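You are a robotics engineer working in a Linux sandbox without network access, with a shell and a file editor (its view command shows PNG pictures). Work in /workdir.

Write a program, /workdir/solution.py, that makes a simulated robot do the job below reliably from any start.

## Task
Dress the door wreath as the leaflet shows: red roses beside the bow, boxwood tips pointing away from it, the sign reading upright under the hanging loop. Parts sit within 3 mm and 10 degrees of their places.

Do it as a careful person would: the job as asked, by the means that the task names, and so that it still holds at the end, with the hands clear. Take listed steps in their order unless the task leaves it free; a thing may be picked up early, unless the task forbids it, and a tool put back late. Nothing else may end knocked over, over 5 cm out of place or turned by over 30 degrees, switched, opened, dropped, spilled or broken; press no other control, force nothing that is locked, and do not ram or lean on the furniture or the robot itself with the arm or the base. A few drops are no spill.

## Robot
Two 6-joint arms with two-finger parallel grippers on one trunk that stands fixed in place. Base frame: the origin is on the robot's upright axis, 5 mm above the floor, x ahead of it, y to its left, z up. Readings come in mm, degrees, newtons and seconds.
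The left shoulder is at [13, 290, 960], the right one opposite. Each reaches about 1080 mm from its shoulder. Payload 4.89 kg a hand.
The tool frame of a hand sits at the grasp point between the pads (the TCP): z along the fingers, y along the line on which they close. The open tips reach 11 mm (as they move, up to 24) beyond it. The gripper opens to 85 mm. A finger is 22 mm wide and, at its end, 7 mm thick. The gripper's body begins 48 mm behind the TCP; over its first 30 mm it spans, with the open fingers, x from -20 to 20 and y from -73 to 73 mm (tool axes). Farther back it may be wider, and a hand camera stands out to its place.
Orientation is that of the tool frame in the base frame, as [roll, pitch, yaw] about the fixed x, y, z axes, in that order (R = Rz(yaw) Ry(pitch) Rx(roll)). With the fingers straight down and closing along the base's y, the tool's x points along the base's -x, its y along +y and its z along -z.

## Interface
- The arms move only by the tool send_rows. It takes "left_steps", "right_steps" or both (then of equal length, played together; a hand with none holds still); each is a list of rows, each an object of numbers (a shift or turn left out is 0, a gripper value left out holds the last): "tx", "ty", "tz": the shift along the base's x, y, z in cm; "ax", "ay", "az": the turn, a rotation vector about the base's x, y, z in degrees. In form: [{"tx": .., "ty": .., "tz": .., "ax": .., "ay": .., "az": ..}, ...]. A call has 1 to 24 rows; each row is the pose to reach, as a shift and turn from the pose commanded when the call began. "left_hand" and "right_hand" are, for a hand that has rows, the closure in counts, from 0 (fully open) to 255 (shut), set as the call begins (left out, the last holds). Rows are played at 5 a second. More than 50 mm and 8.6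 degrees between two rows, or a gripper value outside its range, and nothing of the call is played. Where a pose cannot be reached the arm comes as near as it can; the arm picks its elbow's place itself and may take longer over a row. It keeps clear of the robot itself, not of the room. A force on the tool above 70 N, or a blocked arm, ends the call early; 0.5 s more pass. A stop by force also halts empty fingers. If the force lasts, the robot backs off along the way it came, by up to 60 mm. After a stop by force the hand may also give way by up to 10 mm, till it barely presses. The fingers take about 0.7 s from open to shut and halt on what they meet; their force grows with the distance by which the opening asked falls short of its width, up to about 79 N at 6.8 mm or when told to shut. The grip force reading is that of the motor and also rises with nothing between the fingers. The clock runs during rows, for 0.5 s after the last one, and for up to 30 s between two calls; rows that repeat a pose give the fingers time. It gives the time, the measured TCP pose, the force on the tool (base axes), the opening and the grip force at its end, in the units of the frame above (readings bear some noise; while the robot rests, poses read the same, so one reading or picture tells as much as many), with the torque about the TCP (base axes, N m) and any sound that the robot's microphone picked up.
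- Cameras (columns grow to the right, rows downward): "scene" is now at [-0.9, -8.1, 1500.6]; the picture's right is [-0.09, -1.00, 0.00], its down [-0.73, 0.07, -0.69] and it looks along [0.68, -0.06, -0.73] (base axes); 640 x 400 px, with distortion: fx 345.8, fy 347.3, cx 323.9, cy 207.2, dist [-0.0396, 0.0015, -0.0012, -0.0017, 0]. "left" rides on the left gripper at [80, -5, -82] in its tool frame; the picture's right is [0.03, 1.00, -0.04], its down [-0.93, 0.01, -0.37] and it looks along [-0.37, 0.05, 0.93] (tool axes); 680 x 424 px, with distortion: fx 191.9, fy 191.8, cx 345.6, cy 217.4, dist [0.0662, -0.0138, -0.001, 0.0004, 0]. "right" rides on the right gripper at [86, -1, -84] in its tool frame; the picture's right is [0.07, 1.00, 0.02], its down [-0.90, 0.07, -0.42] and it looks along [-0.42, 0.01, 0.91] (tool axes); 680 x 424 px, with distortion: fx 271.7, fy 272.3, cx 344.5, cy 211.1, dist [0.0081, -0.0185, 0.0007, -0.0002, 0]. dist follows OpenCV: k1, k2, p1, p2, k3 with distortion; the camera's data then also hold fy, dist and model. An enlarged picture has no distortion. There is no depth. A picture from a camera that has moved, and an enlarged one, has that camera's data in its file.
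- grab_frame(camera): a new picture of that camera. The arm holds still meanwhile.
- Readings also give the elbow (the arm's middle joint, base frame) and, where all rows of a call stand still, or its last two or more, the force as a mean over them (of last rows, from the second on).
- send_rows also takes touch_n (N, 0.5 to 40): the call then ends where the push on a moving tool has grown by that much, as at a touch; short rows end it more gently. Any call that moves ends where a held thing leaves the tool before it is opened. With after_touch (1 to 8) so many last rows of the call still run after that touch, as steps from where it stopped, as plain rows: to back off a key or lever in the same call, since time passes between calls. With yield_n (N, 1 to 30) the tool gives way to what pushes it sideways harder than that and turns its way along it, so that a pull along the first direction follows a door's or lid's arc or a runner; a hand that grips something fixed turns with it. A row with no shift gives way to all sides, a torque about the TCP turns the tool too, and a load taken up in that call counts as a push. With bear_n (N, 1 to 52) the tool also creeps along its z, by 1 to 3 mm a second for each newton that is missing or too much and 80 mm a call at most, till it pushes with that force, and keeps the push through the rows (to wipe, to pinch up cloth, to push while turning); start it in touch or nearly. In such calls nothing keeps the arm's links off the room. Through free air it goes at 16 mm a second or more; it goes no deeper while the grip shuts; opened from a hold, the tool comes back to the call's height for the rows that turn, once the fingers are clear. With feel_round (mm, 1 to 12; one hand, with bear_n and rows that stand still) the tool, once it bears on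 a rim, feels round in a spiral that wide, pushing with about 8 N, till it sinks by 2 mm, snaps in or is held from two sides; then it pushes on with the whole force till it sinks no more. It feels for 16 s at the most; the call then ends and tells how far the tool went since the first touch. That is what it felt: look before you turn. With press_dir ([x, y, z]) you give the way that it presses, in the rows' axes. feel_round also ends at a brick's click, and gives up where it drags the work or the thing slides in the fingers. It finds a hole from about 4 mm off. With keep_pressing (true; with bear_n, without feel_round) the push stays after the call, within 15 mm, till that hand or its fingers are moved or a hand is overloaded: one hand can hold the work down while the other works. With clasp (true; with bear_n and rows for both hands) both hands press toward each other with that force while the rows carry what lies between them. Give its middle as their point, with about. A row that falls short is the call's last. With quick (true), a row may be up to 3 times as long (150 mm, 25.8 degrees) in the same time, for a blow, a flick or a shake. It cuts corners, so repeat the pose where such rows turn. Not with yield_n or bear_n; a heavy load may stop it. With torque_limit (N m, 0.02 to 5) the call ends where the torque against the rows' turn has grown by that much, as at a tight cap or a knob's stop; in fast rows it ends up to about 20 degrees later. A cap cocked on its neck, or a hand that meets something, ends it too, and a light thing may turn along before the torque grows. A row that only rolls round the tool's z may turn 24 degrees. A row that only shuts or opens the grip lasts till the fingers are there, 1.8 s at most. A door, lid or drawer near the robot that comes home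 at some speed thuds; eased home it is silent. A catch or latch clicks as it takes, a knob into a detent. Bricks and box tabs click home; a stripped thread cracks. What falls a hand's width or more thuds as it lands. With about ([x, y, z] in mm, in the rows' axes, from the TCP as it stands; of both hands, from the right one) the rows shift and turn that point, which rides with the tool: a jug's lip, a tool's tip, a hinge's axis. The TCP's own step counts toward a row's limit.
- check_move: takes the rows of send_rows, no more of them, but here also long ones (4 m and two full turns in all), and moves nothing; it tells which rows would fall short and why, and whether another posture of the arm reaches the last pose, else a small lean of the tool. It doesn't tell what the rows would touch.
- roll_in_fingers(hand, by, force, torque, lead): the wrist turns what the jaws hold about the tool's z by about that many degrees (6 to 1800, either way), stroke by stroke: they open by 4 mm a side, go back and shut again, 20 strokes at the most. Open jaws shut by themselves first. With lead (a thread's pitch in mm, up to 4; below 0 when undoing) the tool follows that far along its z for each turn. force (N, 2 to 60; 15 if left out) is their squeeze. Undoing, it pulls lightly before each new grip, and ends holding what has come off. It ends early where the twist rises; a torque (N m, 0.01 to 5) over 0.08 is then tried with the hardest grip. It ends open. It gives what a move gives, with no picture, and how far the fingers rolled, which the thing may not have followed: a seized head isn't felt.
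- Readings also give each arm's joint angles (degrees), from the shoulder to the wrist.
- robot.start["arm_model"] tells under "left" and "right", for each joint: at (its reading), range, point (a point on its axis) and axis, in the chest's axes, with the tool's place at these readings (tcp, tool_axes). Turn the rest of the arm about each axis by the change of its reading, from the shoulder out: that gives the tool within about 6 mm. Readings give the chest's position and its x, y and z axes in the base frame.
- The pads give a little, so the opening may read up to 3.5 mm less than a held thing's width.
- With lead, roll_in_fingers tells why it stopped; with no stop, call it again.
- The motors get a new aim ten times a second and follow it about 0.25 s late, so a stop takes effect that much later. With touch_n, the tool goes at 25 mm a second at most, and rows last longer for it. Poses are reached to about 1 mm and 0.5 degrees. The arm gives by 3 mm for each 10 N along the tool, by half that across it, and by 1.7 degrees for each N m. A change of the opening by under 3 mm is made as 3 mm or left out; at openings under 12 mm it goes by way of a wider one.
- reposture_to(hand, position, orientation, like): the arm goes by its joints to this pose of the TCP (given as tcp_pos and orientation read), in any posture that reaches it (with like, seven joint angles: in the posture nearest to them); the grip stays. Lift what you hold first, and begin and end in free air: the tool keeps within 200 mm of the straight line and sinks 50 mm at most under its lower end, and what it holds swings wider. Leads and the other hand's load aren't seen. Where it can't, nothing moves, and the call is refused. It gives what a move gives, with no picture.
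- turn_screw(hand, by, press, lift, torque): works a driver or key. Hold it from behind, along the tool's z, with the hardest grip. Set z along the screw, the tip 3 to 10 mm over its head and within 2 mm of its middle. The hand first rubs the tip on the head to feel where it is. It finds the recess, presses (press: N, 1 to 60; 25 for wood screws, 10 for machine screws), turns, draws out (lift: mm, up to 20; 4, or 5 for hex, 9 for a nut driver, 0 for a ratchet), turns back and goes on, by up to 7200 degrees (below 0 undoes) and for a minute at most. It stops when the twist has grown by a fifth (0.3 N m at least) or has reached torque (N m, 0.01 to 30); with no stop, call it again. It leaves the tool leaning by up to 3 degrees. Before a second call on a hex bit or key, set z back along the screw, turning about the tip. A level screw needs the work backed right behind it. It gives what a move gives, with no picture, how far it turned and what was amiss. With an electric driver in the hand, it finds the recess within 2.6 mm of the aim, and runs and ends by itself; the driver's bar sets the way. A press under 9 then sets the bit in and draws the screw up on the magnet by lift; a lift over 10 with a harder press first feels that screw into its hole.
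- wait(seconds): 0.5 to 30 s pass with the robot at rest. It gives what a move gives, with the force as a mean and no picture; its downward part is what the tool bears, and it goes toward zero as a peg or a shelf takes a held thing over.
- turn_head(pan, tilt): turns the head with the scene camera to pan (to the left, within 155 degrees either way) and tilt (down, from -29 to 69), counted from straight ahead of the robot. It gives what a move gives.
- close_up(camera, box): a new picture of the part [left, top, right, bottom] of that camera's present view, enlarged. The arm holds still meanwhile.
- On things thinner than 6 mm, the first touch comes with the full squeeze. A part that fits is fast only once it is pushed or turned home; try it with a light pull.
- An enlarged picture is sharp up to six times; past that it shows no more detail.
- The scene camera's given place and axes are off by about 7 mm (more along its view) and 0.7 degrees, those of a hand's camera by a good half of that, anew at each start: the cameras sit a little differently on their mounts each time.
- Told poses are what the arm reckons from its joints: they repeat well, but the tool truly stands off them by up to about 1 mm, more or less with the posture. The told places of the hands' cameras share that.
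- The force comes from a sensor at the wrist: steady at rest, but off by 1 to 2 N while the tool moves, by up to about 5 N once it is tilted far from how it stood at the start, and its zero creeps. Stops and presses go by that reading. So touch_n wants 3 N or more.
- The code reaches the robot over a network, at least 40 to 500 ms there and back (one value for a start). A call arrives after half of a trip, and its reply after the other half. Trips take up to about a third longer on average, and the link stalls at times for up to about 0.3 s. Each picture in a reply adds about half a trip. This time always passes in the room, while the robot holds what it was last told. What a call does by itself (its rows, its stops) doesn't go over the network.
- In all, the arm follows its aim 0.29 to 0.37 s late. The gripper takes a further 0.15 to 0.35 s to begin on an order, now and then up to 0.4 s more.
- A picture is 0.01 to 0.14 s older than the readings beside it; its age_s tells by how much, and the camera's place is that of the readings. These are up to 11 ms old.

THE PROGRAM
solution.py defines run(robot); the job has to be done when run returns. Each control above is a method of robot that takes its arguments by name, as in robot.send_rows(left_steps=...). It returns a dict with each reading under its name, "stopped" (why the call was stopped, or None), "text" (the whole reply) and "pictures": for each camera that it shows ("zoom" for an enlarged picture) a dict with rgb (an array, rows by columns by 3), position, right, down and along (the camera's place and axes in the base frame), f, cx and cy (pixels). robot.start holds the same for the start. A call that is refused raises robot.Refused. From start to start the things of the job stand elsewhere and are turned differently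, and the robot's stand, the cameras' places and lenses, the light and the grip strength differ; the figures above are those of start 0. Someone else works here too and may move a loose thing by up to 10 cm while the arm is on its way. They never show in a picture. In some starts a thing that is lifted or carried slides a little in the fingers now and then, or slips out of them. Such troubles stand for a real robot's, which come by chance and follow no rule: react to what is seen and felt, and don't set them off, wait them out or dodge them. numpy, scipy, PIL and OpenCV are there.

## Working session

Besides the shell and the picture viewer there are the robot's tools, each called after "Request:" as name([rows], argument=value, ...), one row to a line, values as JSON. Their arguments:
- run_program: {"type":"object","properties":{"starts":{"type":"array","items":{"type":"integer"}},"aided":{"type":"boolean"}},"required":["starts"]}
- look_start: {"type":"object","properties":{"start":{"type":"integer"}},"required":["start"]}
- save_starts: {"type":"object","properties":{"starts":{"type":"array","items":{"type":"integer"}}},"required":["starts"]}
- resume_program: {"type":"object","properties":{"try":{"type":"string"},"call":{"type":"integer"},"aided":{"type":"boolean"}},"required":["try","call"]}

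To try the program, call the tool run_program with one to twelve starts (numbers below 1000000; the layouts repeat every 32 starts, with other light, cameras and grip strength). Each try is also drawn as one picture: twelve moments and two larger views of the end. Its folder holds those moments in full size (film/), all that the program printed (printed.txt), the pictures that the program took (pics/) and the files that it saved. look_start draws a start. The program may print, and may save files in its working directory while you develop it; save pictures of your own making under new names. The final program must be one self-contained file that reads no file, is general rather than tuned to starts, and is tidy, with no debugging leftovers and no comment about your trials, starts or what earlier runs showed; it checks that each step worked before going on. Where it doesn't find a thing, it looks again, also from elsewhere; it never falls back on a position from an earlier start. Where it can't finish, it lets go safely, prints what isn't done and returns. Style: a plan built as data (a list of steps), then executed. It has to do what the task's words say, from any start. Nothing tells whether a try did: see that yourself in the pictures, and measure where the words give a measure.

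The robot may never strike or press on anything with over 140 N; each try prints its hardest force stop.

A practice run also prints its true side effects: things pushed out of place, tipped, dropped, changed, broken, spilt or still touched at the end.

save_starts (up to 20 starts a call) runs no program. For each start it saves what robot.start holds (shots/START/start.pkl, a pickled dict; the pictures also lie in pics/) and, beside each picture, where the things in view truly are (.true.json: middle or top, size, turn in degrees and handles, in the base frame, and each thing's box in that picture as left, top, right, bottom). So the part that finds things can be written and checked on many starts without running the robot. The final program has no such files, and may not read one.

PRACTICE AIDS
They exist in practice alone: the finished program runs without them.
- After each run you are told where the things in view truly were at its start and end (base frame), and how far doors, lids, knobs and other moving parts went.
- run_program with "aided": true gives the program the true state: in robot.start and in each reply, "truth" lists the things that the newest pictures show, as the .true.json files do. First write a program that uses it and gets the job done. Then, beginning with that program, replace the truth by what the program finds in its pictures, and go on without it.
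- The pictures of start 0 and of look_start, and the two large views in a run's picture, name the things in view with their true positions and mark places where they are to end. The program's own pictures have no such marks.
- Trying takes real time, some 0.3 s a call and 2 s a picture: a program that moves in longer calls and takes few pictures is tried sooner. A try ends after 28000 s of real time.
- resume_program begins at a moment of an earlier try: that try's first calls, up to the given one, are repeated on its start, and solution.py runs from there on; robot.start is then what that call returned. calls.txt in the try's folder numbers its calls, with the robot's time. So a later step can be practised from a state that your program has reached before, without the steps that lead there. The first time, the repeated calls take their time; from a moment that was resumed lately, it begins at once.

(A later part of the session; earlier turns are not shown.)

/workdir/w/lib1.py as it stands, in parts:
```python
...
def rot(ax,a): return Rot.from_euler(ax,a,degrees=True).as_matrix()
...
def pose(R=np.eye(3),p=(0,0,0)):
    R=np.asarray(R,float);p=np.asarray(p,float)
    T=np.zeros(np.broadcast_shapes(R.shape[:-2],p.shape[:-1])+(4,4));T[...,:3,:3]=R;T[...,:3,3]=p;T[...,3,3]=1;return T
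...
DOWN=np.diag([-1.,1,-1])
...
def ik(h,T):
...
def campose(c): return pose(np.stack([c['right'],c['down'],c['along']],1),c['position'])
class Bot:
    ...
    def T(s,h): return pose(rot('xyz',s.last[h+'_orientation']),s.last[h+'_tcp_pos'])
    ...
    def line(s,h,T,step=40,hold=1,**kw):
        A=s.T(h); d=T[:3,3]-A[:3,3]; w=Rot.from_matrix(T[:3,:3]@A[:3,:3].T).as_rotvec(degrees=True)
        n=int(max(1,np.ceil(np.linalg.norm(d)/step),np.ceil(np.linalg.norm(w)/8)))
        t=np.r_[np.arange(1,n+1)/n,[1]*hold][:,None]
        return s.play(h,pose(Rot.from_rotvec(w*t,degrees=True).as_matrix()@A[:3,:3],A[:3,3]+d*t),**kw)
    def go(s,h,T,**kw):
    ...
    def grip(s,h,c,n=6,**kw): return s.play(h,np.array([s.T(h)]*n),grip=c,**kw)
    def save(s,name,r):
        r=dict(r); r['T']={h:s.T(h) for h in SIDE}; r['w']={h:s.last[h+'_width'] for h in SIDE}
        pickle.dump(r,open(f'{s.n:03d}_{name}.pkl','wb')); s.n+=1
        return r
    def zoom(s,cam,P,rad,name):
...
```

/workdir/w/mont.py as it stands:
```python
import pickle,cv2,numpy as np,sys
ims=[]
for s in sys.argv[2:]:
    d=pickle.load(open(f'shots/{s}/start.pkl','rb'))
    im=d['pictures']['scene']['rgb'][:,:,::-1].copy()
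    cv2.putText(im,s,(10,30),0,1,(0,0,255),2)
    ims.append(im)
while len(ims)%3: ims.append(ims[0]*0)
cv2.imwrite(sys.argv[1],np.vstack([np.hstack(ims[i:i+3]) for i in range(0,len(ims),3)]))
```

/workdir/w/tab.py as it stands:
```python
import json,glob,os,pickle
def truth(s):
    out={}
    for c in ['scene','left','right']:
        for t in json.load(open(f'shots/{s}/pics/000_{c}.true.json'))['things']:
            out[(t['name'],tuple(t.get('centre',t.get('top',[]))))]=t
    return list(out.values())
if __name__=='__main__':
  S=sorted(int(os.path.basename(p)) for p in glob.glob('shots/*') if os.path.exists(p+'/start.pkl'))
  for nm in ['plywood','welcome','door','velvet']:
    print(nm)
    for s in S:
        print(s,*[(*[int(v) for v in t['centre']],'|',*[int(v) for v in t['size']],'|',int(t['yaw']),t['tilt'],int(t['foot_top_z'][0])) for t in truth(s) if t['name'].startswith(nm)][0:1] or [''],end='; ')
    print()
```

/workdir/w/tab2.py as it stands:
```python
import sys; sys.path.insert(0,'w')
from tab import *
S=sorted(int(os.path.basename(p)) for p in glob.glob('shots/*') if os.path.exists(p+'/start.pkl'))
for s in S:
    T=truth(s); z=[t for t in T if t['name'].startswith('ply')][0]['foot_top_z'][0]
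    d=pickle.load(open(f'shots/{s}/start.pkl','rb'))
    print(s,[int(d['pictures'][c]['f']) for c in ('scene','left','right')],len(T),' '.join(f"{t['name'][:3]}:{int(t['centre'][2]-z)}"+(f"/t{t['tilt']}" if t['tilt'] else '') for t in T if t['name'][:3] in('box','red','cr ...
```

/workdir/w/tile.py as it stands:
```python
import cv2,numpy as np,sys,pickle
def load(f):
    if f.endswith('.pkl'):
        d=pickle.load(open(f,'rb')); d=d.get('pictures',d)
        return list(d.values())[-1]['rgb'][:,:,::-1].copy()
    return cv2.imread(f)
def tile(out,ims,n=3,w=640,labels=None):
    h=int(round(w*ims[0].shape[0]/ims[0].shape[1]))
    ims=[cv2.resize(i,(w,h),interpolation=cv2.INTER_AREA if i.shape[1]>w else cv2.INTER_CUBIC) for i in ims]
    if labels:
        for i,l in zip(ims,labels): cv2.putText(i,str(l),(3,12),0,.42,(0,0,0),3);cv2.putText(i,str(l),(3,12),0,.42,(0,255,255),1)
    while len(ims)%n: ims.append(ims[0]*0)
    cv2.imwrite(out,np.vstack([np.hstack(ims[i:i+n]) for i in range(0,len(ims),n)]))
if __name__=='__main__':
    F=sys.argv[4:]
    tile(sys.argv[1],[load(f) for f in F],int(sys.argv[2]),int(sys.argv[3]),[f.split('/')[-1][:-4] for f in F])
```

```bash
cd /workdir; cat > w/ring0.py <<'E'
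import sys,glob; sys.path.insert(0,'w')
from lib1 import *
from scipy.optimize import least_squares
np.set_printoptions(precision=2,suppress=True,linewidth=150)
def holes(c):
    im=cv2.GaussianBlur(c['rgb'].astype(np.float32),(0,0),0.7)
    y=im[...,0]-0.7*im[...,2]
    k=cv2.getStructuringElement(cv2.MORPH_ELLIPSE,(31,31))
    bg=cv2.morphologyEx(y,cv2.MORPH_CLOSE,k); r=y/np.maximum(bg,10)
    n,L,st,ce=cv2.connectedComponentsWithStats((r<.55).astype(np.uint8))
    out=[]
    for i in range(1,n):
        x,yy,w,h,a=st[i]
        if a<8 or a>600 or x<5 or yy<5 or x+w>L.shape[1]-5 or yy+h>L.shape[0]-5: continue
        sl=np.s_[yy-4:yy+h+4,x-4:x+w+4]; m=(L[sl]==i).astype(np.uint8)
        m2=cv2.dilate(m,np.ones((5,5))); rim=(cv2.dilate(m,np.ones((9,9)))-m2)>0
        col=im[sl][rim]
        if np.mean(col[:,0]>1.2*col[:,2])<.95: continue
        wt=np.clip((0.8-y[sl]/np.median(y[sl][rim]))/.45,0,1)*m2
        Y,X=np.mgrid[sl]; out.append([(wt*X).sum()/wt.sum(),(wt*Y).sum()/wt.sum(),wt.sum()])
    return np.array(out)
def back(c,C,uv,z):
    d=np.c_[(uv[:,0]-c['cx'])/c['f'],(uv[:,1]-c['cy'])/c['f'],np.ones(len(uv))]@C[:3,:3].T
    return C[:3,3]+d*((z-C[2,3])/d[:,2:])
c=pickle.load(open('runs/004_start0/002_ring.pkl','rb'))['pictures']['zoom']
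P=back(c,campose(c),holes(c),750); P=P[abs(np.linalg.norm(P[:,:2]-[762,-127],axis=1)-107)<35]
o=least_squares(lambda v:np.linalg.norm(P[:,:2]-v[:2],axis=1)-v[2],[762,-127,107]).x; print(o,len(P))
P[:,:2]+=[762.5,-127.4]-o[:2]
obs=[]
for f in sorted(glob.glob('runs/005_start0/*ring*.pkl')):
    d=pickle.load(open(f,'rb')); c=d['pictures']['zoom']; u=holes(c); Q=back(c,campose(c),u,750)
    D=np.linalg.norm(Q[:,None]-P[None],axis=2); m=D.min(1)<13
    obs.append((int(d['cam']=='right'),c,u[m,:2],D.argmin(1)[m]))
def corr(v): return pose(Rot.from_rotvec(v[:3],degrees=True).as_matrix(),v[3:])
def res(v,prior=True):
    X=v[12:].reshape(2,-1,3); r=[]
    for h,c,u,i in obs:
        C=campose(c)@corr(v[6*h:6*h+6]); p=(X[h][i]-C[:3,3])@C[:3,:3]
        r.append(((p[:,:2]/p[:,2:]-(u-[c['cx'],c['cy']])/c['f'])*p[:,2:]).ravel())
    return np.concatenate(r+[v[:12]*np.tile([.2]*3+[.02]*3,2)]) if prior else r
s=least_squares(res,np.r_[np.zeros(12),P.ravel(),P.ravel()],loss='soft_l1',f_scale=.2)
print(s.x[:12]); print([(len(r)//2,round(r.std(),2)) for r in res(s.x,False)])
X=s.x[12:].reshape(2,-1,3)
for P in X:
    o=least_squares(lambda v:np.linalg.norm(P[:,:2]-v[:2],axis=1)-v[2],[762,-127,107]).x; print(o)
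    a=(np.degrees(np.arctan2(*(P[:,:2]-o[:2]).T[::-1]))+48)%360; i=np.argsort(a)
    print(a[i]);print(np.linalg.norm(P[i,:2]-o[:2],axis=1));print(P[i,2])
# ortho picture
acc=[]
g=np.mgrid[160:-140:-.3,-150:150:.3]; G=np.stack([g[1],g[0],0*g[0]],-1)@rot('z',-48).T+[o[0],o[1],P[:,2].mean()]
for h,c,u,i in obs:
    if h==1:
        C=campose(c)@corr(s.x[6:12]); p=(G-C[:3,3])@C[:3,:3]; uv=(p[...,:2]/p[...,2:]*c['f']+[c['cx'],c['cy']]).astype(np.float32)
        acc.append(cv2.remap(c['rgb'],uv,None,cv2.INTER_LINEAR))
cv2.imwrite('w/a.png',np.median(acc,0).astype(np.uint8)[...,::-1])
E
python3 w/ring0.py
```

```text
[ 754.33 -126.4   107.77] 12
[-0.1   0.12 -0.17  3.94  0.98 11.55  0.14  0.25  0.11 -3.88 -2.93 -6.4 ]
[(11, np.float64(0.12)), (9, np.float64(0.09)), (8, np.float64(0.06)), (6, np.float64(6.59)), (5, np.float64(0.06)), (11, np.float64(0.39)), (11, np.float64(0.22)), (11, np.float64(0.08)), (12, np.float64(0.13)), (12, np.float64(0.3)), (6, np.float64(0.22)), (10, np.float64(0.13)), (10, np.float64(0.11)), (10, np.float64(0.11))]
[ 765.56 -124.52  108.84]
[ 31.52  58.7   78.71  89.93 100.89 120.85 147.97 209.03 235.59 269.74 303.91 330.5 ]
[104.74 103.43 102.78 137.12 102.87 103.39 104.66 108.56 109.76 110.41 109.74 108.59]
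[752.67 752.25 752.36 740.51 752.17 752.1  752.58 752.54 752.02 752.82 752.26 752.67]
[ 765.5  -125.02  110.89]
[ 31.57  58.75  78.73  89.89 100.94 120.92 148.12 209.16 235.68 269.89 304.04 330.58]
[106.49 105.22 104.75 140.34 104.69 105.18 106.54 110.53 111.88 112.58 111.89 110.56]
[752.57 751.95 751.86 740.99 751.84 751.72 752.15 751.87 751.09 752.04 751.6  752.42]
```

View /workdir/w/a.png

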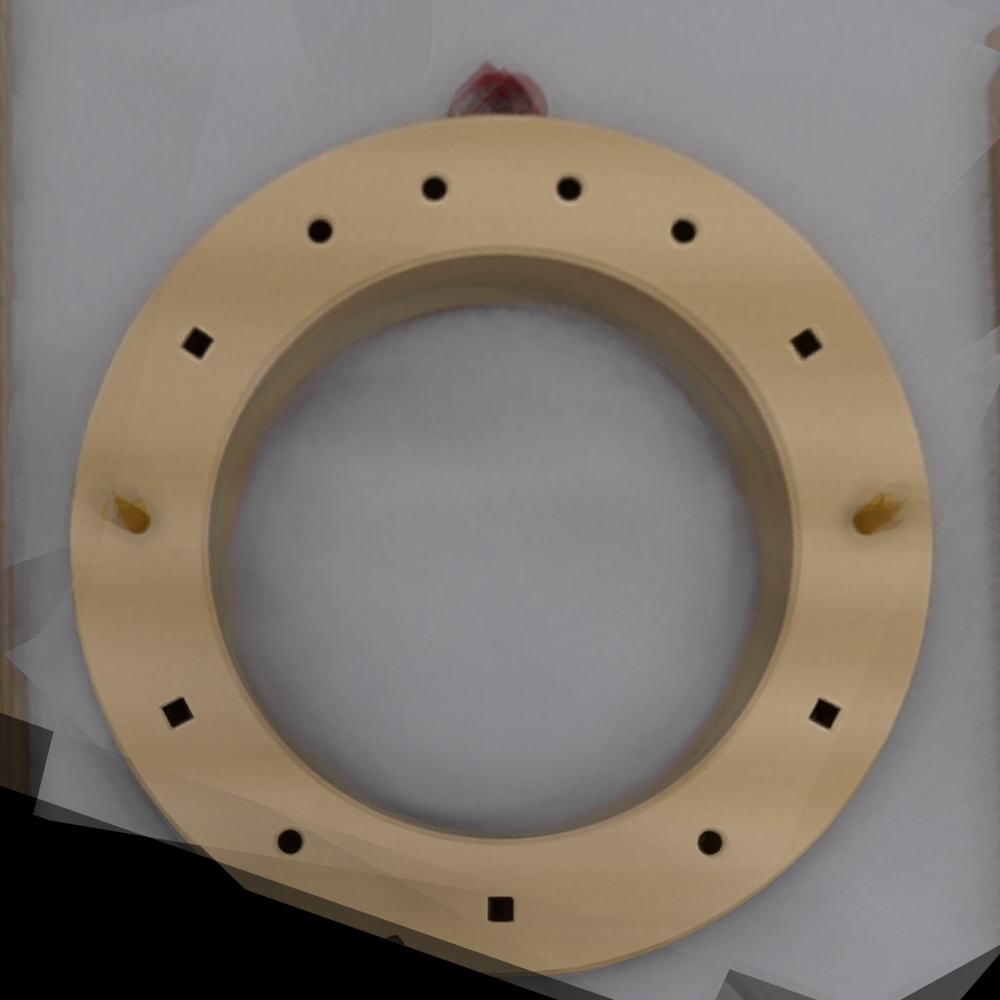

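```bash
cd /workdir; sed -n '1,/^def corr/p' w/ring0.py | sed 's/-107)<35/-107)<15/' > w/ring1.py; cat >> w/ring1.py <<'E'
o2=[]
for h,c,u,i in obs:
    m=np.array([np.sum(i==k)==1 for k in i]); o2.append((h,c,u[m],i[m]))
obs=o2
for shared in (0,1):
 for wf in (100,.05):
  def res(v,prior=True):
    X=v[18:].reshape(2,-1,3); r=[]
    for h,c,u,i in obs:
        C=campose(c)@corr(v[9*h:9*h+6]); p=(X[h*(1-shared)][i]-C[:3,3])@C[:3,:3]
        r.append(((p[:,:2]/p[:,2:]*(1+v[9*h+6]/100)+v[9*h+7:9*h+9]/100-(u-[c['cx'],c['cy']])/c['f'])*p[:,2:]).ravel())
    return np.concatenate(r+[v[:18]*np.tile([.2]*3+[.01]*3+[wf]*3,2)]) if prior else r
  s=least_squares(res,np.r_[np.zeros(18),P.ravel(),P.ravel()],loss='cauchy',f_scale=.3)
  print('shared',shared,wf);print(s.x[:18].reshape(2,9)); print([float(round(np.median(abs(r))*1.5,2)) for r in res(s.x,False)])
  X=s.x[18:].reshape(2,-1,3)
  for Q in X[:2-shared]:
    o=least_squares(lambda v:np.linalg.norm(Q[:,:2]-v[:2],axis=1)-v[2],[762,-127,107]).x; print(o,Q[:,2].mean())
a=(np.degrees(np.arctan2(*(Q[:,:2]-o[:2]).T[::-1]))+48)%360; i=np.argsort(a)
print(a[i]);print(np.linalg.norm(Q[i,:2]-o[:2],axis=1));print(Q[i,2])
E
python3 w/ring1.py
```

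```text
[ 752.48 -128.51  106.19] 11
shared 0 100
[[-0.12  0.11 -0.1   3.92  1.04 10.91  0.   -0.   -0.  ]
 [ 0.13  0.24  0.08 -3.83 -2.97 -6.38  0.   -0.   -0.  ]]
[0.05, 0.07, 0.06, 0.08, 0.07, 0.06, 0.28, 0.07, 0.14, 0.11, 0.3, 0.11, 0.13, 0.14]
[ 762.72 -127.07  106.97] 752.444054083307
[ 762.58 -127.67  108.64] 751.8752067982052
shared 0 0.05
[[-0.03  0.05 -0.12  3.94  1.05 10.63  0.01 -0.13 -0.18]
 [ 0.22  0.12  0.08 -3.78 -2.96 -6.43 -0.12 -0.21 -0.19]]
[0.04, 0.04, 0.06, 0.03, 0.09, 0.04, 0.29, 0.05, 0.12, 0.1, 0.28, 0.11, 0.12, 0.12]
[ 762.69 -127.12  107.14] 752.4490109835632
[ 762.59 -127.71  108.8 ] 751.9434540659149
shared 1 100
[[-0.03 -0.04 -0.25  4.66  1.73  8.63  0.   -0.   -0.  ]
 [ 0.18  0.19  0.13 -3.62 -2.78 -5.84 -0.   -0.   -0.  ]]
[0.23, 0.33, 0.23, 0.26, 0.15, 0.24, 0.33, 0.13, 0.15, 0.13, 0.31, 0.12, 0.2, 0.25]
[ 762.69 -127.55  108.41] 751.8255092632327
shared 1 0.05
[[ 0.2  -0.16 -0.26  4.67  1.67  7.62 -0.02 -0.25 -0.56]
 [ 0.28  0.12  0.11 -3.67 -2.76 -6.1  -0.4  -0.16 -0.26]]
[0.24, 0.28, 0.2, 0.27, 0.22, 0.22, 0.31, 0.1, 0.16, 0.16, 0.3, 0.13, 0.19, 0.27]
[ 762.7  -127.58  108.97] 751.9364770802468
[ 33.36  59.85  79.16 100.59 119.89 146.27 207.3  234.46 269.83 305.15 332.37]
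[109.08 109.04 108.88 108.85 108.87 109.16 109.01 108.94 108.92 108.93 109.  ]
[752.39 751.87 751.92 751.89 751.81 752.08 751.91 751.25 752.16 751.64 752.37]
```

```bash
cd /workdir
cat w/lib1.py - > solution.py <<'E'
def side_view(b,h,P,dist,az,pitch=40,dz=0):
    R=rot('z',az)@rot('y',-(90-pitch))@DOWN
    c=np.array(P)-dist*(rot('z',az)@[1,0,0])+[0,0,dz]
    return pose(R,c-R@b.mount[h][:3,3])
def st(b,h): return [b.last[h+k] for k in('_tcp_pos','_ft_force','_width','_grasp_force')]
def run(robot):
    b=Bot(robot)
    park={'left':pose(DOWN,[450,300,1000]),'right':pose(DOWN,[600,-450,1000])}
    for h in park: b.go(h,park[h])
    S=np.array([720,-70,880.])
    for h,o,az,jobs in [('left','right',75,[('box',[591,-3,782],42),('cream',[704,98,781],132)]),('right','left',-50,[('bow',[934,-391,785],44),('berry',[840,-440,775],0)])]:
        V=side_view(b,o,S-[0,0,25],230,az)
        b.go(o,V)
        b.save('wide',robot.grab_frame(camera=o))
        b.zoom(o,S-[0,0,20],38,'bg_'+o)
        for nm,P,yaw in jobs:
            T=pose(rot('z',yaw)@DOWN,P)
            if not ik(h,T)[1][0]: T=pose(rot('z',yaw+180)@DOWN,P)
            U=T.copy();U[2,3]=880
            b.line(h,U,grip=40)
            b.line(h,T,touch_n=6); print(nm,st(b,h))
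            b.grip(h,255,8); print(nm,st(b,h))
            L=T.copy();L[2,3]+=5
            b.line(h,L,hold=3); print(nm,st(b,h))
            b.line(h,U,step=15)
            b.save('own_'+nm,robot.grab_frame(camera=h))
            psi=ik(h,pose(DOWN,S))[0][0,0]
            for g in range(-165,166,30):
                b.go(h,pose(rot('z',psi+g)@DOWN,S)); b.zoom(o,S-[0,0,20],38,nm)
                if nm=='berry' and g in(-165,-75,15): b.zoom(o,S+[0,0,100],150,'hand')
            print(nm,st(b,h))
            b.go(h,pose(U[:3,:3],S)); b.line(h,U); L[2,3]+=20; b.line(h,L); b.line(h,T,touch_n=8); print('back',st(b,h))
            b.grip(h,40); b.line(h,U)
        b.grip(h,0)
        b.go(h,park[h]); b.go(o,park[o])
E
```

```text
(no output)
```

Request:
run_program(starts=[0], aided=true)

```text
start 0: the program ran to its end; ended at 305 s after 165 calls; force stops 0; side effects: none; picture: runs/006_start0/film.png
truly, at the start (base frame, mm): plywood wreath frame middle [774.0, -117.0, 750.0], turned -48.0 degrees; boxwood pick middle [812.0, -364.0, 758.0], turned -128.0 degrees; boxwood pick middle [591.0, -3.0, 763.0], turned 42.0 degrees; boxwood pick middle [916.0, -300.0, 763.0], turned 134.0 degrees; boxwood pick middle [653.0, 53.0, 763.0], turned 42.0 degrees; red felt rose middle [1098.0, -341.0, 752.0], turned -72.0 degrees; red felt rose middle [714.0, 185.0, 763.0], turned 42.0 degrees; cream felt rose middle [1003.0, -194.0, 761.0], turned 71.0 degrees; cream felt rose middle [704.0, 98.0, 761.0], turned -81.0 degrees; berry pick middle [840.0, -440.0, 753.0], turned 132.0 degrees; berry pick middle [1015.0, -377.0, 763.0], turned 63.0 degrees; velvet bow pick middle [940.0, -399.0, 763.0], turned 44.0 degrees; welcome sign middle [591.0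, 138.0, 757.0], turned 36.0 degrees; left pick board middle [631.0, 98.0, 746.0], turned -48.0 degrees; right pick board middle [955.0, -308.0, 746.0], turned -46.0 degrees
truly, at the end (base frame, mm): plywood wreath frame middle [774.0, -117.0, 750.0], turned -48.0 degrees; boxwood pick middle [814.0, -366.0, 758.0], turned -131.0 degrees; boxwood pick middle [594.0, -3.0, 763.0], turned 43.0 degrees; boxwood pick middle [918.0, -303.0, 763.0], turned 134.0 degrees; boxwood pick middle [656.0, 53.0, 763.0], turned 42.0 degrees; red felt rose middle [1098.0, -341.0, 752.0], turned -72.0 degrees; red felt rose middle [716.0, 185.0, 763.0], turned 42.0 degrees; cream felt rose middle [1004.0, -196.0, 761.0], turned 72.0 degrees; cream felt rose middle [708.0, 97.0, 761.0], turned -78.0 degrees; berry pick middle [841.0, -440.0, 753.0], turned 133.0 degrees; berry pick middle [1045.0, -404.0, 748.0], turned 50.0 degrees; velvet bow pick middle [944.0, -401.0, 763.0], turned 46.0 degrees; welcome sign middle [593.0, 138.0, 757.0], turned 36.0 degrees; left pick board middle [634.0, 98.0, 746.0], turned -48.0 degrees
box [[591.1, -2.4, 782.5], [0.2, 0.9, 0.4], 72.6, 0.0]
box [[591.0, -2.4, 782.8], [-0.2, 1.2, 0.0], 45.6, 75.8]
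box [[591.1, -3.0, 786.5], [0.2, 1.2, -0.5], 45.6, 75.9]
box [[719.9, -69.9, 880.3], [0.7, 0.0, -0.8], 45.6, 75.8]
back [[590.8, -3.1, 782.8], [-0.2, 0.2, 1.6], 45.2, 75.9]
stopped stopped in row 3 (left hand): the force on the tool changed by as much as was asked; the commanded pose now lies on the row's line, as far along as the tool got
cream [[704.1, 97.5, 796.0], [0.3, 0.5, 0.9], 72.6, 0.6]
cream [[704.3, 98.2, 797.4], [-1.0, 1.0, 4.2], 0.0, 68.4]
cream [[704.2, 98.0, 793.6], [-3.7, 2.0, 19.2], 0.0, 68.3]
stopped stopped in row 4 (left hand): the held thing left the tool; the commanded pose is now the measured one
cream [[719.8, -69.9, 880.4], [-0.6, 1.4, -0.2], 0.0, 59.7]
stopped stopped in row 1 (left hand): the force on the tool changed by as much as was asked; the commanded pose now lies on the row's line, as far along as the tool got
back [[704.1, 98.0, 801.0], [0.9, 0.2, 0.0], 0.0, 59.6]
bow [[933.7, -391.3, 784.8], [0.9, -0.2, 0.9], 72.6, 0.1]
bow [[933.7, -391.2, 786.3], [0.8, 0.3, 3.4], 9.1, 78.7]
bow [[934.6, -391.3, 788.5], [0.8, -0.7, 0.4], 9.1, 78.6]
bow [[719.9, -69.7, 880.0], [1.5, 0.2, -0.5], 9.5, 78.5]
back [[934.3, -391.0, 786.3], [1.9, 0.6, 2.4], 9.1, 79.0]
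berry [[839.9, -439.5, 774.3], [0.3, -0.2, 0.0], 72.6, 0.0]
berry [[839.9, -439.5, 774.6], [0.8, -0.1, 0.4], 25.5, 77.9]
berry [[840.9, -440.4, 780.3], [1.0, 0.2, -0.7], 25.5, 79.1]
berry [[719.8, -69.4, 880.5], [0.9, 0.4, -0.6], 25.5, 79.1]
back [[840.2, -440.0, 775.0], [1.5, 0.3, 0.4], 25.5, 78.5]
```

```bash
cd /workdir; cat runs/006_start0/printed.txt
```

```text
box [[591.1, -2.4, 782.5], [0.2, 0.9, 0.4], 72.6, 0.0]
box [[591.0, -2.4, 782.8], [-0.2, 1.2, 0.0], 45.6, 75.8]
box [[591.1, -3.0, 786.5], [0.2, 1.2, -0.5], 45.6, 75.9]
box [[719.9, -69.9, 880.3], [0.7, 0.0, -0.8], 45.6, 75.8]
back [[590.8, -3.1, 782.8], [-0.2, 0.2, 1.6], 45.2, 75.9]
stopped stopped in row 3 (left hand): the force on the tool changed by as much as was asked; the commanded pose now lies on the row's line, as far along as the tool got
cream [[704.1, 97.5, 796.0], [0.3, 0.5, 0.9], 72.6, 0.6]
cream [[704.3, 98.2, 797.4], [-1.0, 1.0, 4.2], 0.0, 68.4]
cream [[704.2, 98.0, 793.6], [-3.7, 2.0, 19.2], 0.0, 68.3]
stopped stopped in row 4 (left hand): the held thing left the tool; the commanded pose is now the measured one
cream [[719.8, -69.9, 880.4], [-0.6, 1.4, -0.2], 0.0, 59.7]
stopped stopped in row 1 (left hand): the force on the tool changed by as much as was asked; the commanded pose now lies on the row's line, as far along as the tool got
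back [[704.1, 98.0, 801.0], [0.9, 0.2, 0.0], 0.0, 59.6]
bow [[933.7, -391.3, 784.8], [0.9, -0.2, 0.9], 72.6, 0.1]
bow [[933.7, -391.2, 786.3], [0.8, 0.3, 3.4], 9.1, 78.7]
bow [[934.6, -391.3, 788.5], [0.8, -0.7, 0.4], 9.1, 78.6]
bow [[719.9, -69.7, 880.0], [1.5, 0.2, -0.5], 9.5, 78.5]
back [[934.3, -391.0, 786.3], [1.9, 0.6, 2.4], 9.1, 79.0]
berry [[839.9, -439.5, 774.3], [0.3, -0.2, 0.0], 72.6, 0.0]
berry [[839.9, -439.5, 774.6], [0.8, -0.1, 0.4], 25.5, 77.9]
berry [[840.9, -440.4, 780.3], [1.0, 0.2, -0.7], 25.5, 79.1]
berry [[719.8, -69.4, 880.5], [0.9, 0.4, -0.6], 25.5, 79.1]
back [[840.2, -440.0, 775.0], [1.5, 0.3, 0.4], 25.5, 78.5]
```

```bash
cd /workdir; R=runs/006_start0; python3 w/tile.py w/a.png 3 620 $R/*wide* $R/*own_box* $R/*own_bow* $R/*own_berry* $R/*bg_left* $R/*hand*; python3 - <<'E'
import sys,glob; sys.path.insert(0,'w')
from tile import *
F=[]
for n in('box','bow','berry'): F+=sorted(glob.glob(f'runs/006_start0/???_{n}.pkl'))[::(2 if n!='berry' else 4)]
ims=[load(f) for f in F]; print(ims[0].shape)
tile('w/b.png',[i[:,i.shape[1]//2-250:i.shape[1]//2+250] for i in ims],5,390,[f.split('/')[-1] for f in F])
E
```

```text
(423, 680, 3)
```

View /workdir/w/a.png

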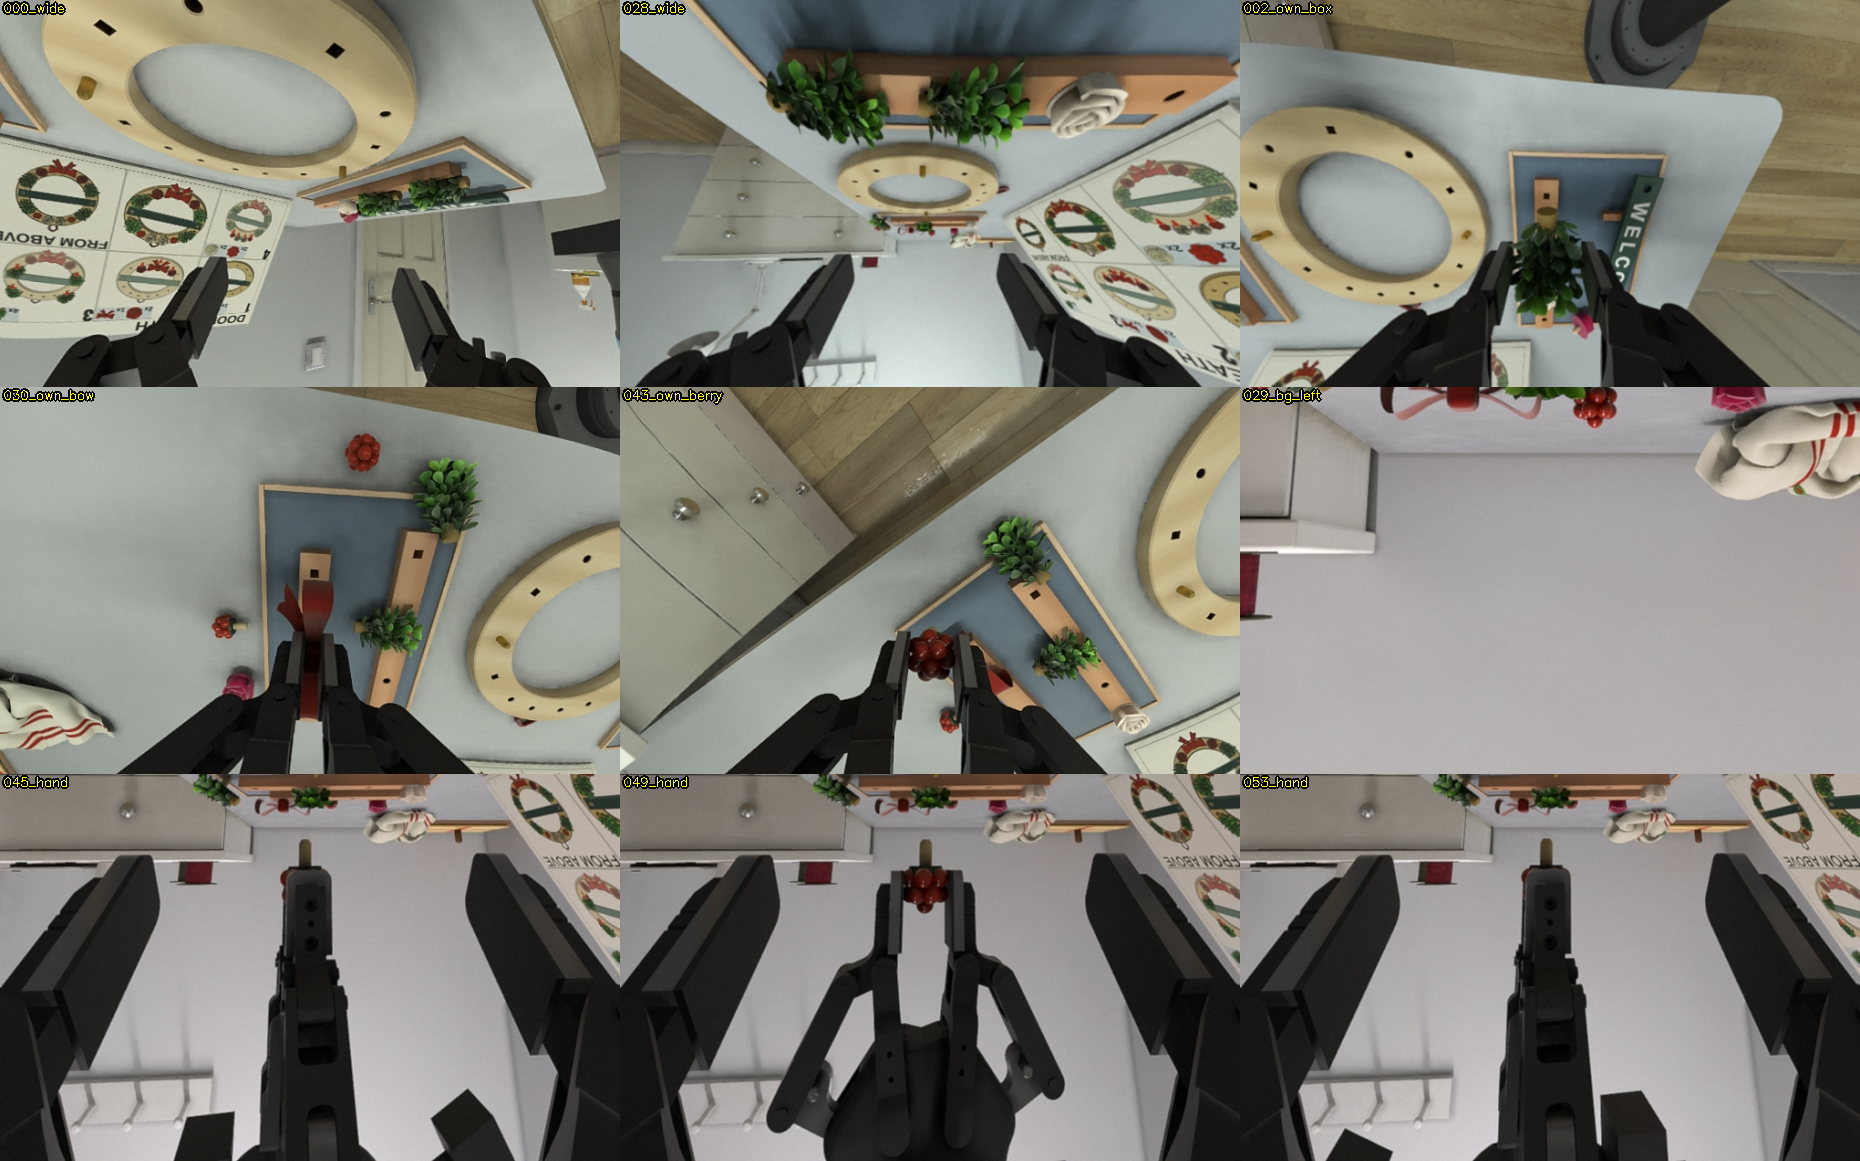

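View /workdir/w/b.png

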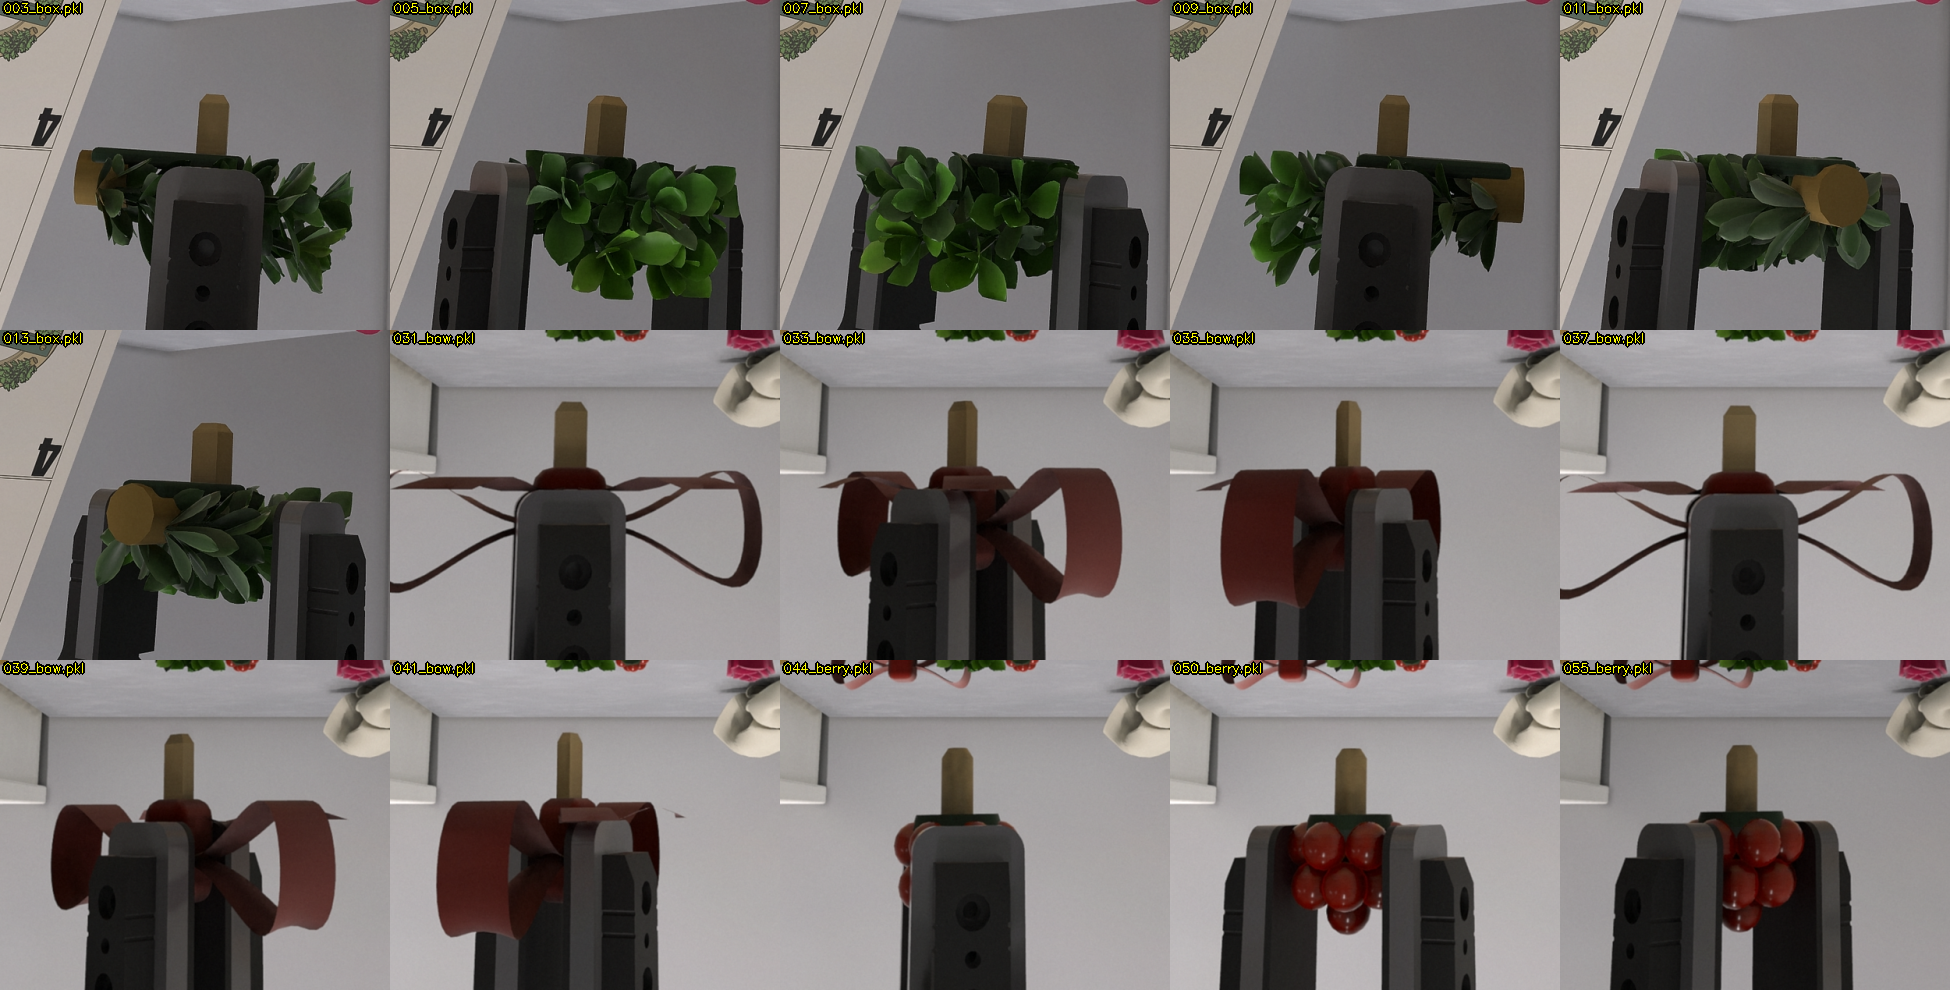

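Request:
save_starts(starts=[32,64,33,39,47,63,1000])

```text
shots/32: start.pkl, pics/000_scene.true.json, pics/000_right.true.json, pics/000_left.true.json
shots/64: start.pkl, pics/000_scene.true.json, pics/000_right.true.json, pics/000_left.true.json
shots/33: start.pkl, pics/000_scene.true.json, pics/000_right.true.json, pics/000_left.true.json
shots/39: start.pkl, pics/000_scene.true.json, pics/000_right.true.json, pics/000_left.true.json
shots/47: start.pkl, pics/000_scene.true.json, pics/000_right.true.json, pics/000_left.true.json
shots/63: start.pkl, pics/000_scene.true.json, pics/000_right.true.json, pics/000_left.true.json
shots/1000: start.pkl, pics/000_scene.true.json, pics/000_right.true.json, pics/000_left.true.json
```

```bash
cd /workdir
python3 w/tab2.py | egrep '^(0|32|64|1|33|39|47|63|8|1000) '; python3 - <<'E'
import sys; sys.path.insert(0,'w')
from tab import *
import numpy as np
from lib1 import rot
S=sorted(int(os.path.basename(p)) for p in glob.glob('shots/*') if os.path.exists(p+'/start.pkl'))
for s in S:
    T={t['name'][:7]:t for t in truth(s)}
    r=T['plywood'];L=T['left pi'];R=T['right p']
    d=np.subtract(R['centre'],L['centre']);a=np.degrees(np.arctan2(d[1],d[0]))
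    f=lambda t:(*[int(v) for v in(np.subtract(t['centre'],r['centre'])@rot('z',a))[:2]],int(t['yaw']-a))
    P=np.array([f(t)[:2] for t in truth(s) if t['name'][:3] in('box','red','cre','ber','vel')])
    far=max(min(np.hypot(t['centre'][0]-60,t['centre'][1]-y) for y in(420,-420)) for t in truth(s) if t['name'][:3] in('box','red','cre','ber','vel'))
    if 'door wr' in T or s in(0,32,64): print(s,r['centre'],int(a),'ring',f(r)[2],'L',f(L),'R',f(R),'leaf',f(T['door wr']) if 'door wr' in T else '',P.min(0),P.max(0),int(far))
E
```

```text
0 [345, 191, 271] 15 box:23/t36 box:28 box:28 box:28 red:17 red:28/t124 cre:26 cre:26 ber:18 ber:28 vel:28 wel:22
1 [315, 220, 188] 16 box:25/t29 box:21/t90 box:24/t36 box:28 red:17 red:26 cre:24 cre:26 ber:27 ber:25 vel:29 wel:23
8 [366, 230, 207] 15 box:29 box:18/t24 box:29 box:29 red:17 red:27 cre:26 cre:26 ber:26 ber:19 vel:29 wel:23
32 [302, 190, 199] 14 box:23/t36 box:28 box:28 box:28 red:17 red:28/t131 cre:26 cre:26 ber:18 ber:28 vel:28 wel:22
33 [327, 262, 201] 16 box:25/t29 box:21/t90 box:25/t34 box:28 red:17 red:26 cre:24 cre:26 ber:27 ber:25 vel:29 wel:23
39 [280, 199, 327] 16 box:21/t90 box:21/t90 box:29 box:29 red:17 red:27 cre:26 cre:24 ber:26 ber:13/t90 vel:26 wel:23
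47 [311, 200, 213] 15 box:21/t90 box:20/t7 box:29 box:29 red:24 red:27 cre:22/t37 cre:26 ber:18/t26 ber:26 vel:19 wel:23
63 [326, 221, 208] 16 box:27/t24 box:22/t90 box:22/t90 box:30 red:24/t34 red:28 cre:26 cre:28 ber:25/t139 ber:20 vel:15/t19 wel:24
64 [355, 217, 202] 14 box:23/t36 box:28 box:28 box:28 red:17 red:28/t124 cre:26 cre:26 ber:18 ber:28 vel:28 wel:22
1000 [281, 250, 200] 15 box:29 box:19/t26 box:29 box:29 red:17 red:27 cre:26 cre:26 ber:26 ber:19 vel:29 wel:23
0 [774.0, -117.0, 750.0] -51 ring 3 L (-257, 22, 3) R (262, 22, 5) leaf  [-273 -149] [377 141] 1041
1 [711.0, -103.0, 755.0] -40 ring 1 L (-295, 37, -2) R (244, 37, -3) leaf (-52, 341, 9) [-285 -139] [385 155] 996Traceback (most recent call last):
  File "<stdin>", line 8, in <module>
KeyError: 'right p'
```

```bash
cd /workdir; python3 - <<'E'
import sys; sys.path.insert(0,'w')
from tab import *
import numpy as np
from lib1 import rot
S=sorted(int(os.path.basename(p)) for p in glob.glob('shots/*') if os.path.exists(p+'/start.pkl'))
for s in S:
    T={t['name'][:7]:t for t in truth(s)}
    if 'right p' not in T or 'left pi' not in T: continue
    r=T['plywood'];L=T['left pi'];R=T['right p']
    d=np.subtract(R['centre'],L['centre']);a=np.degrees(np.arctan2(d[1],d[0]))
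    f=lambda t:(*[int(v) for v in(np.subtract(t['centre'],r['centre'])@rot('z',a))[:2]],int(t['yaw']-a))
    P=np.array([f(t)[:2] for t in truth(s) if t['name'][:3] in('box','red','cre','ber','vel')])
    far=max(min(np.hypot(t['centre'][0]-60,t['centre'][1]-y) for y in(420,-420)) for t in truth(s) if t['name'][:3] in('box','red','cre','ber','vel'))
    if 'door wr' in T or s in(0,32,64): print(s,[int(v) for v in r['centre']],int(a),'ring',f(r)[2],'L',f(L),'R',f(R),'leaf',f(T['door wr']) if 'door wr' in T else '',P.min(0),P.max(0),int(far))
E
```

```text
0 [774, -117, 750] -51 ring 3 L (-257, 22, 3) R (262, 22, 5) leaf  [-273 -149] [377 141] 1041
1 [711, -103, 755] -40 ring 1 L (-295, 37, -2) R (244, 37, -3) leaf (-52, 341, 9) [-285 -139] [385 155] 996
3 [659, -242, 759] -48 ring -23 L (-266, 6, 4) R (271, 6, 5) leaf (22, 318, -1) [-258 -159] [414 186] 918
4 [700, -185, 751] -51 ring -12 L (-252, -20, 0) R (256, -20, -6) leaf (-25, 288, 7) [-233 -154] [415 129] 893
5 [780, -125, 766] -51 ring 7 L (-252, -39, 3) R (277, -39, 15) leaf (-40, 262, -2) [-226 -190] [393 115] 1041
10 [691, 1, 747] -43 ring 12 L (-282, 23, 13) R (251, 23, 16) leaf (-25, 319, -3) [-270 -150] [378 168] 978
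11 [688, -47, 750] -44 ring 1 L (-271, -32, 12) R (271, -32, -8) leaf (-2, 279, -1) [-309 -149] [390  88] 938
12 [692, -70, 757] -46 ring -7 L (-287, -16, 15) R (251, -16, -1) leaf (-9, 274, 0) [-270 -164] [402 111] 977
13 [689, -5, 751] -47 ring 0 L (-271, -29, 0) R (255, -29, -10) leaf (-50, 269, 3) [-263 -169] [373 119] 986
16 [657, -33, 754] -45 ring -21 L (-255, -8, 3) R (268, -8, 0) leaf (0, 323, 0) [-235 -136] [423 169] 944
17 [616, -189, 752] -49 ring -9 L (-274, 5, -7) R (242, 5, 7) leaf (0, 330, 0) [-269 -109] [398 181] 918
18 [477, -451, 748] -83 ring 0 L (-257, -26, -2) R (264, -26, 7) leaf (-48, 260, -2) [-246 -172] [418  94] 662
19 [462, -419, 745] -82 ring 3 L (-249, 15, -5) R (281, 15, 1) leaf (-23, 305, -9) [-238 -152] [411 123] 645
20 [538, -59, 750] -98 ring -11 L (-244, -63, -8) R (250, -63, 1) leaf (0, 236, 1) [-200 -260] [419  41] 619
23 [636, -33, 745] -45 ring -12 L (-239, -10, 0) R (277, -10, -1) leaf (66, 295, -2) [-265 -189] [407 153] 873
24 [700, 39, 748] -40 ring -15 L (-262, -40, 5) R (258, -40, -1) leaf (-5, 264, 2) [-279 -194] [410  87] 963
25 [665, -128, 760] -53 ring 2 L (-276, -8, 0) R (248, -8, 2) leaf (-28, 281, 4) [-283 -191] [379 112] 904
26 [738, -80, 759] -46 ring 1 L (-261, -54, -12) R (255, -54, -4) leaf (22, 258, -1) [-285 -199] [402 113] 963
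28 [718, -152, 749] -53 ring 3 L (-243, -3, 0) R (284, -3, -8) leaf (2, 284, 3) [-237 -176] [431 138] 977
29 [666, 33, 760] -39 ring -14 L (-266, -17, 6) R (276, -17, 0) leaf (-23, 295, 1) [-249 -168] [405 150] 986
33 [711, -103, 755] -40 ring 1 L (-295, 37, -2) R (244, 37, -3) leaf (-52, 341, 9) [-286 -131] [385 155] 996
39 [632, -142, 754] -49 ring -9 L (-252, -5, 0) R (270, -5, 4) leaf (18, 295, 0) [-235 -181] [407 142] 891
63 [755, -193, 757] -47 ring -11 L (-268, -47, -7) R (265, -47, -12) leaf (-8, 255, 2) [-263 -223] [394  65] 968
```

```bash
cd /workdir; python3 w/mont.py w/m1.png 18 19 20 22 39 63
```

```text
(no output)
```

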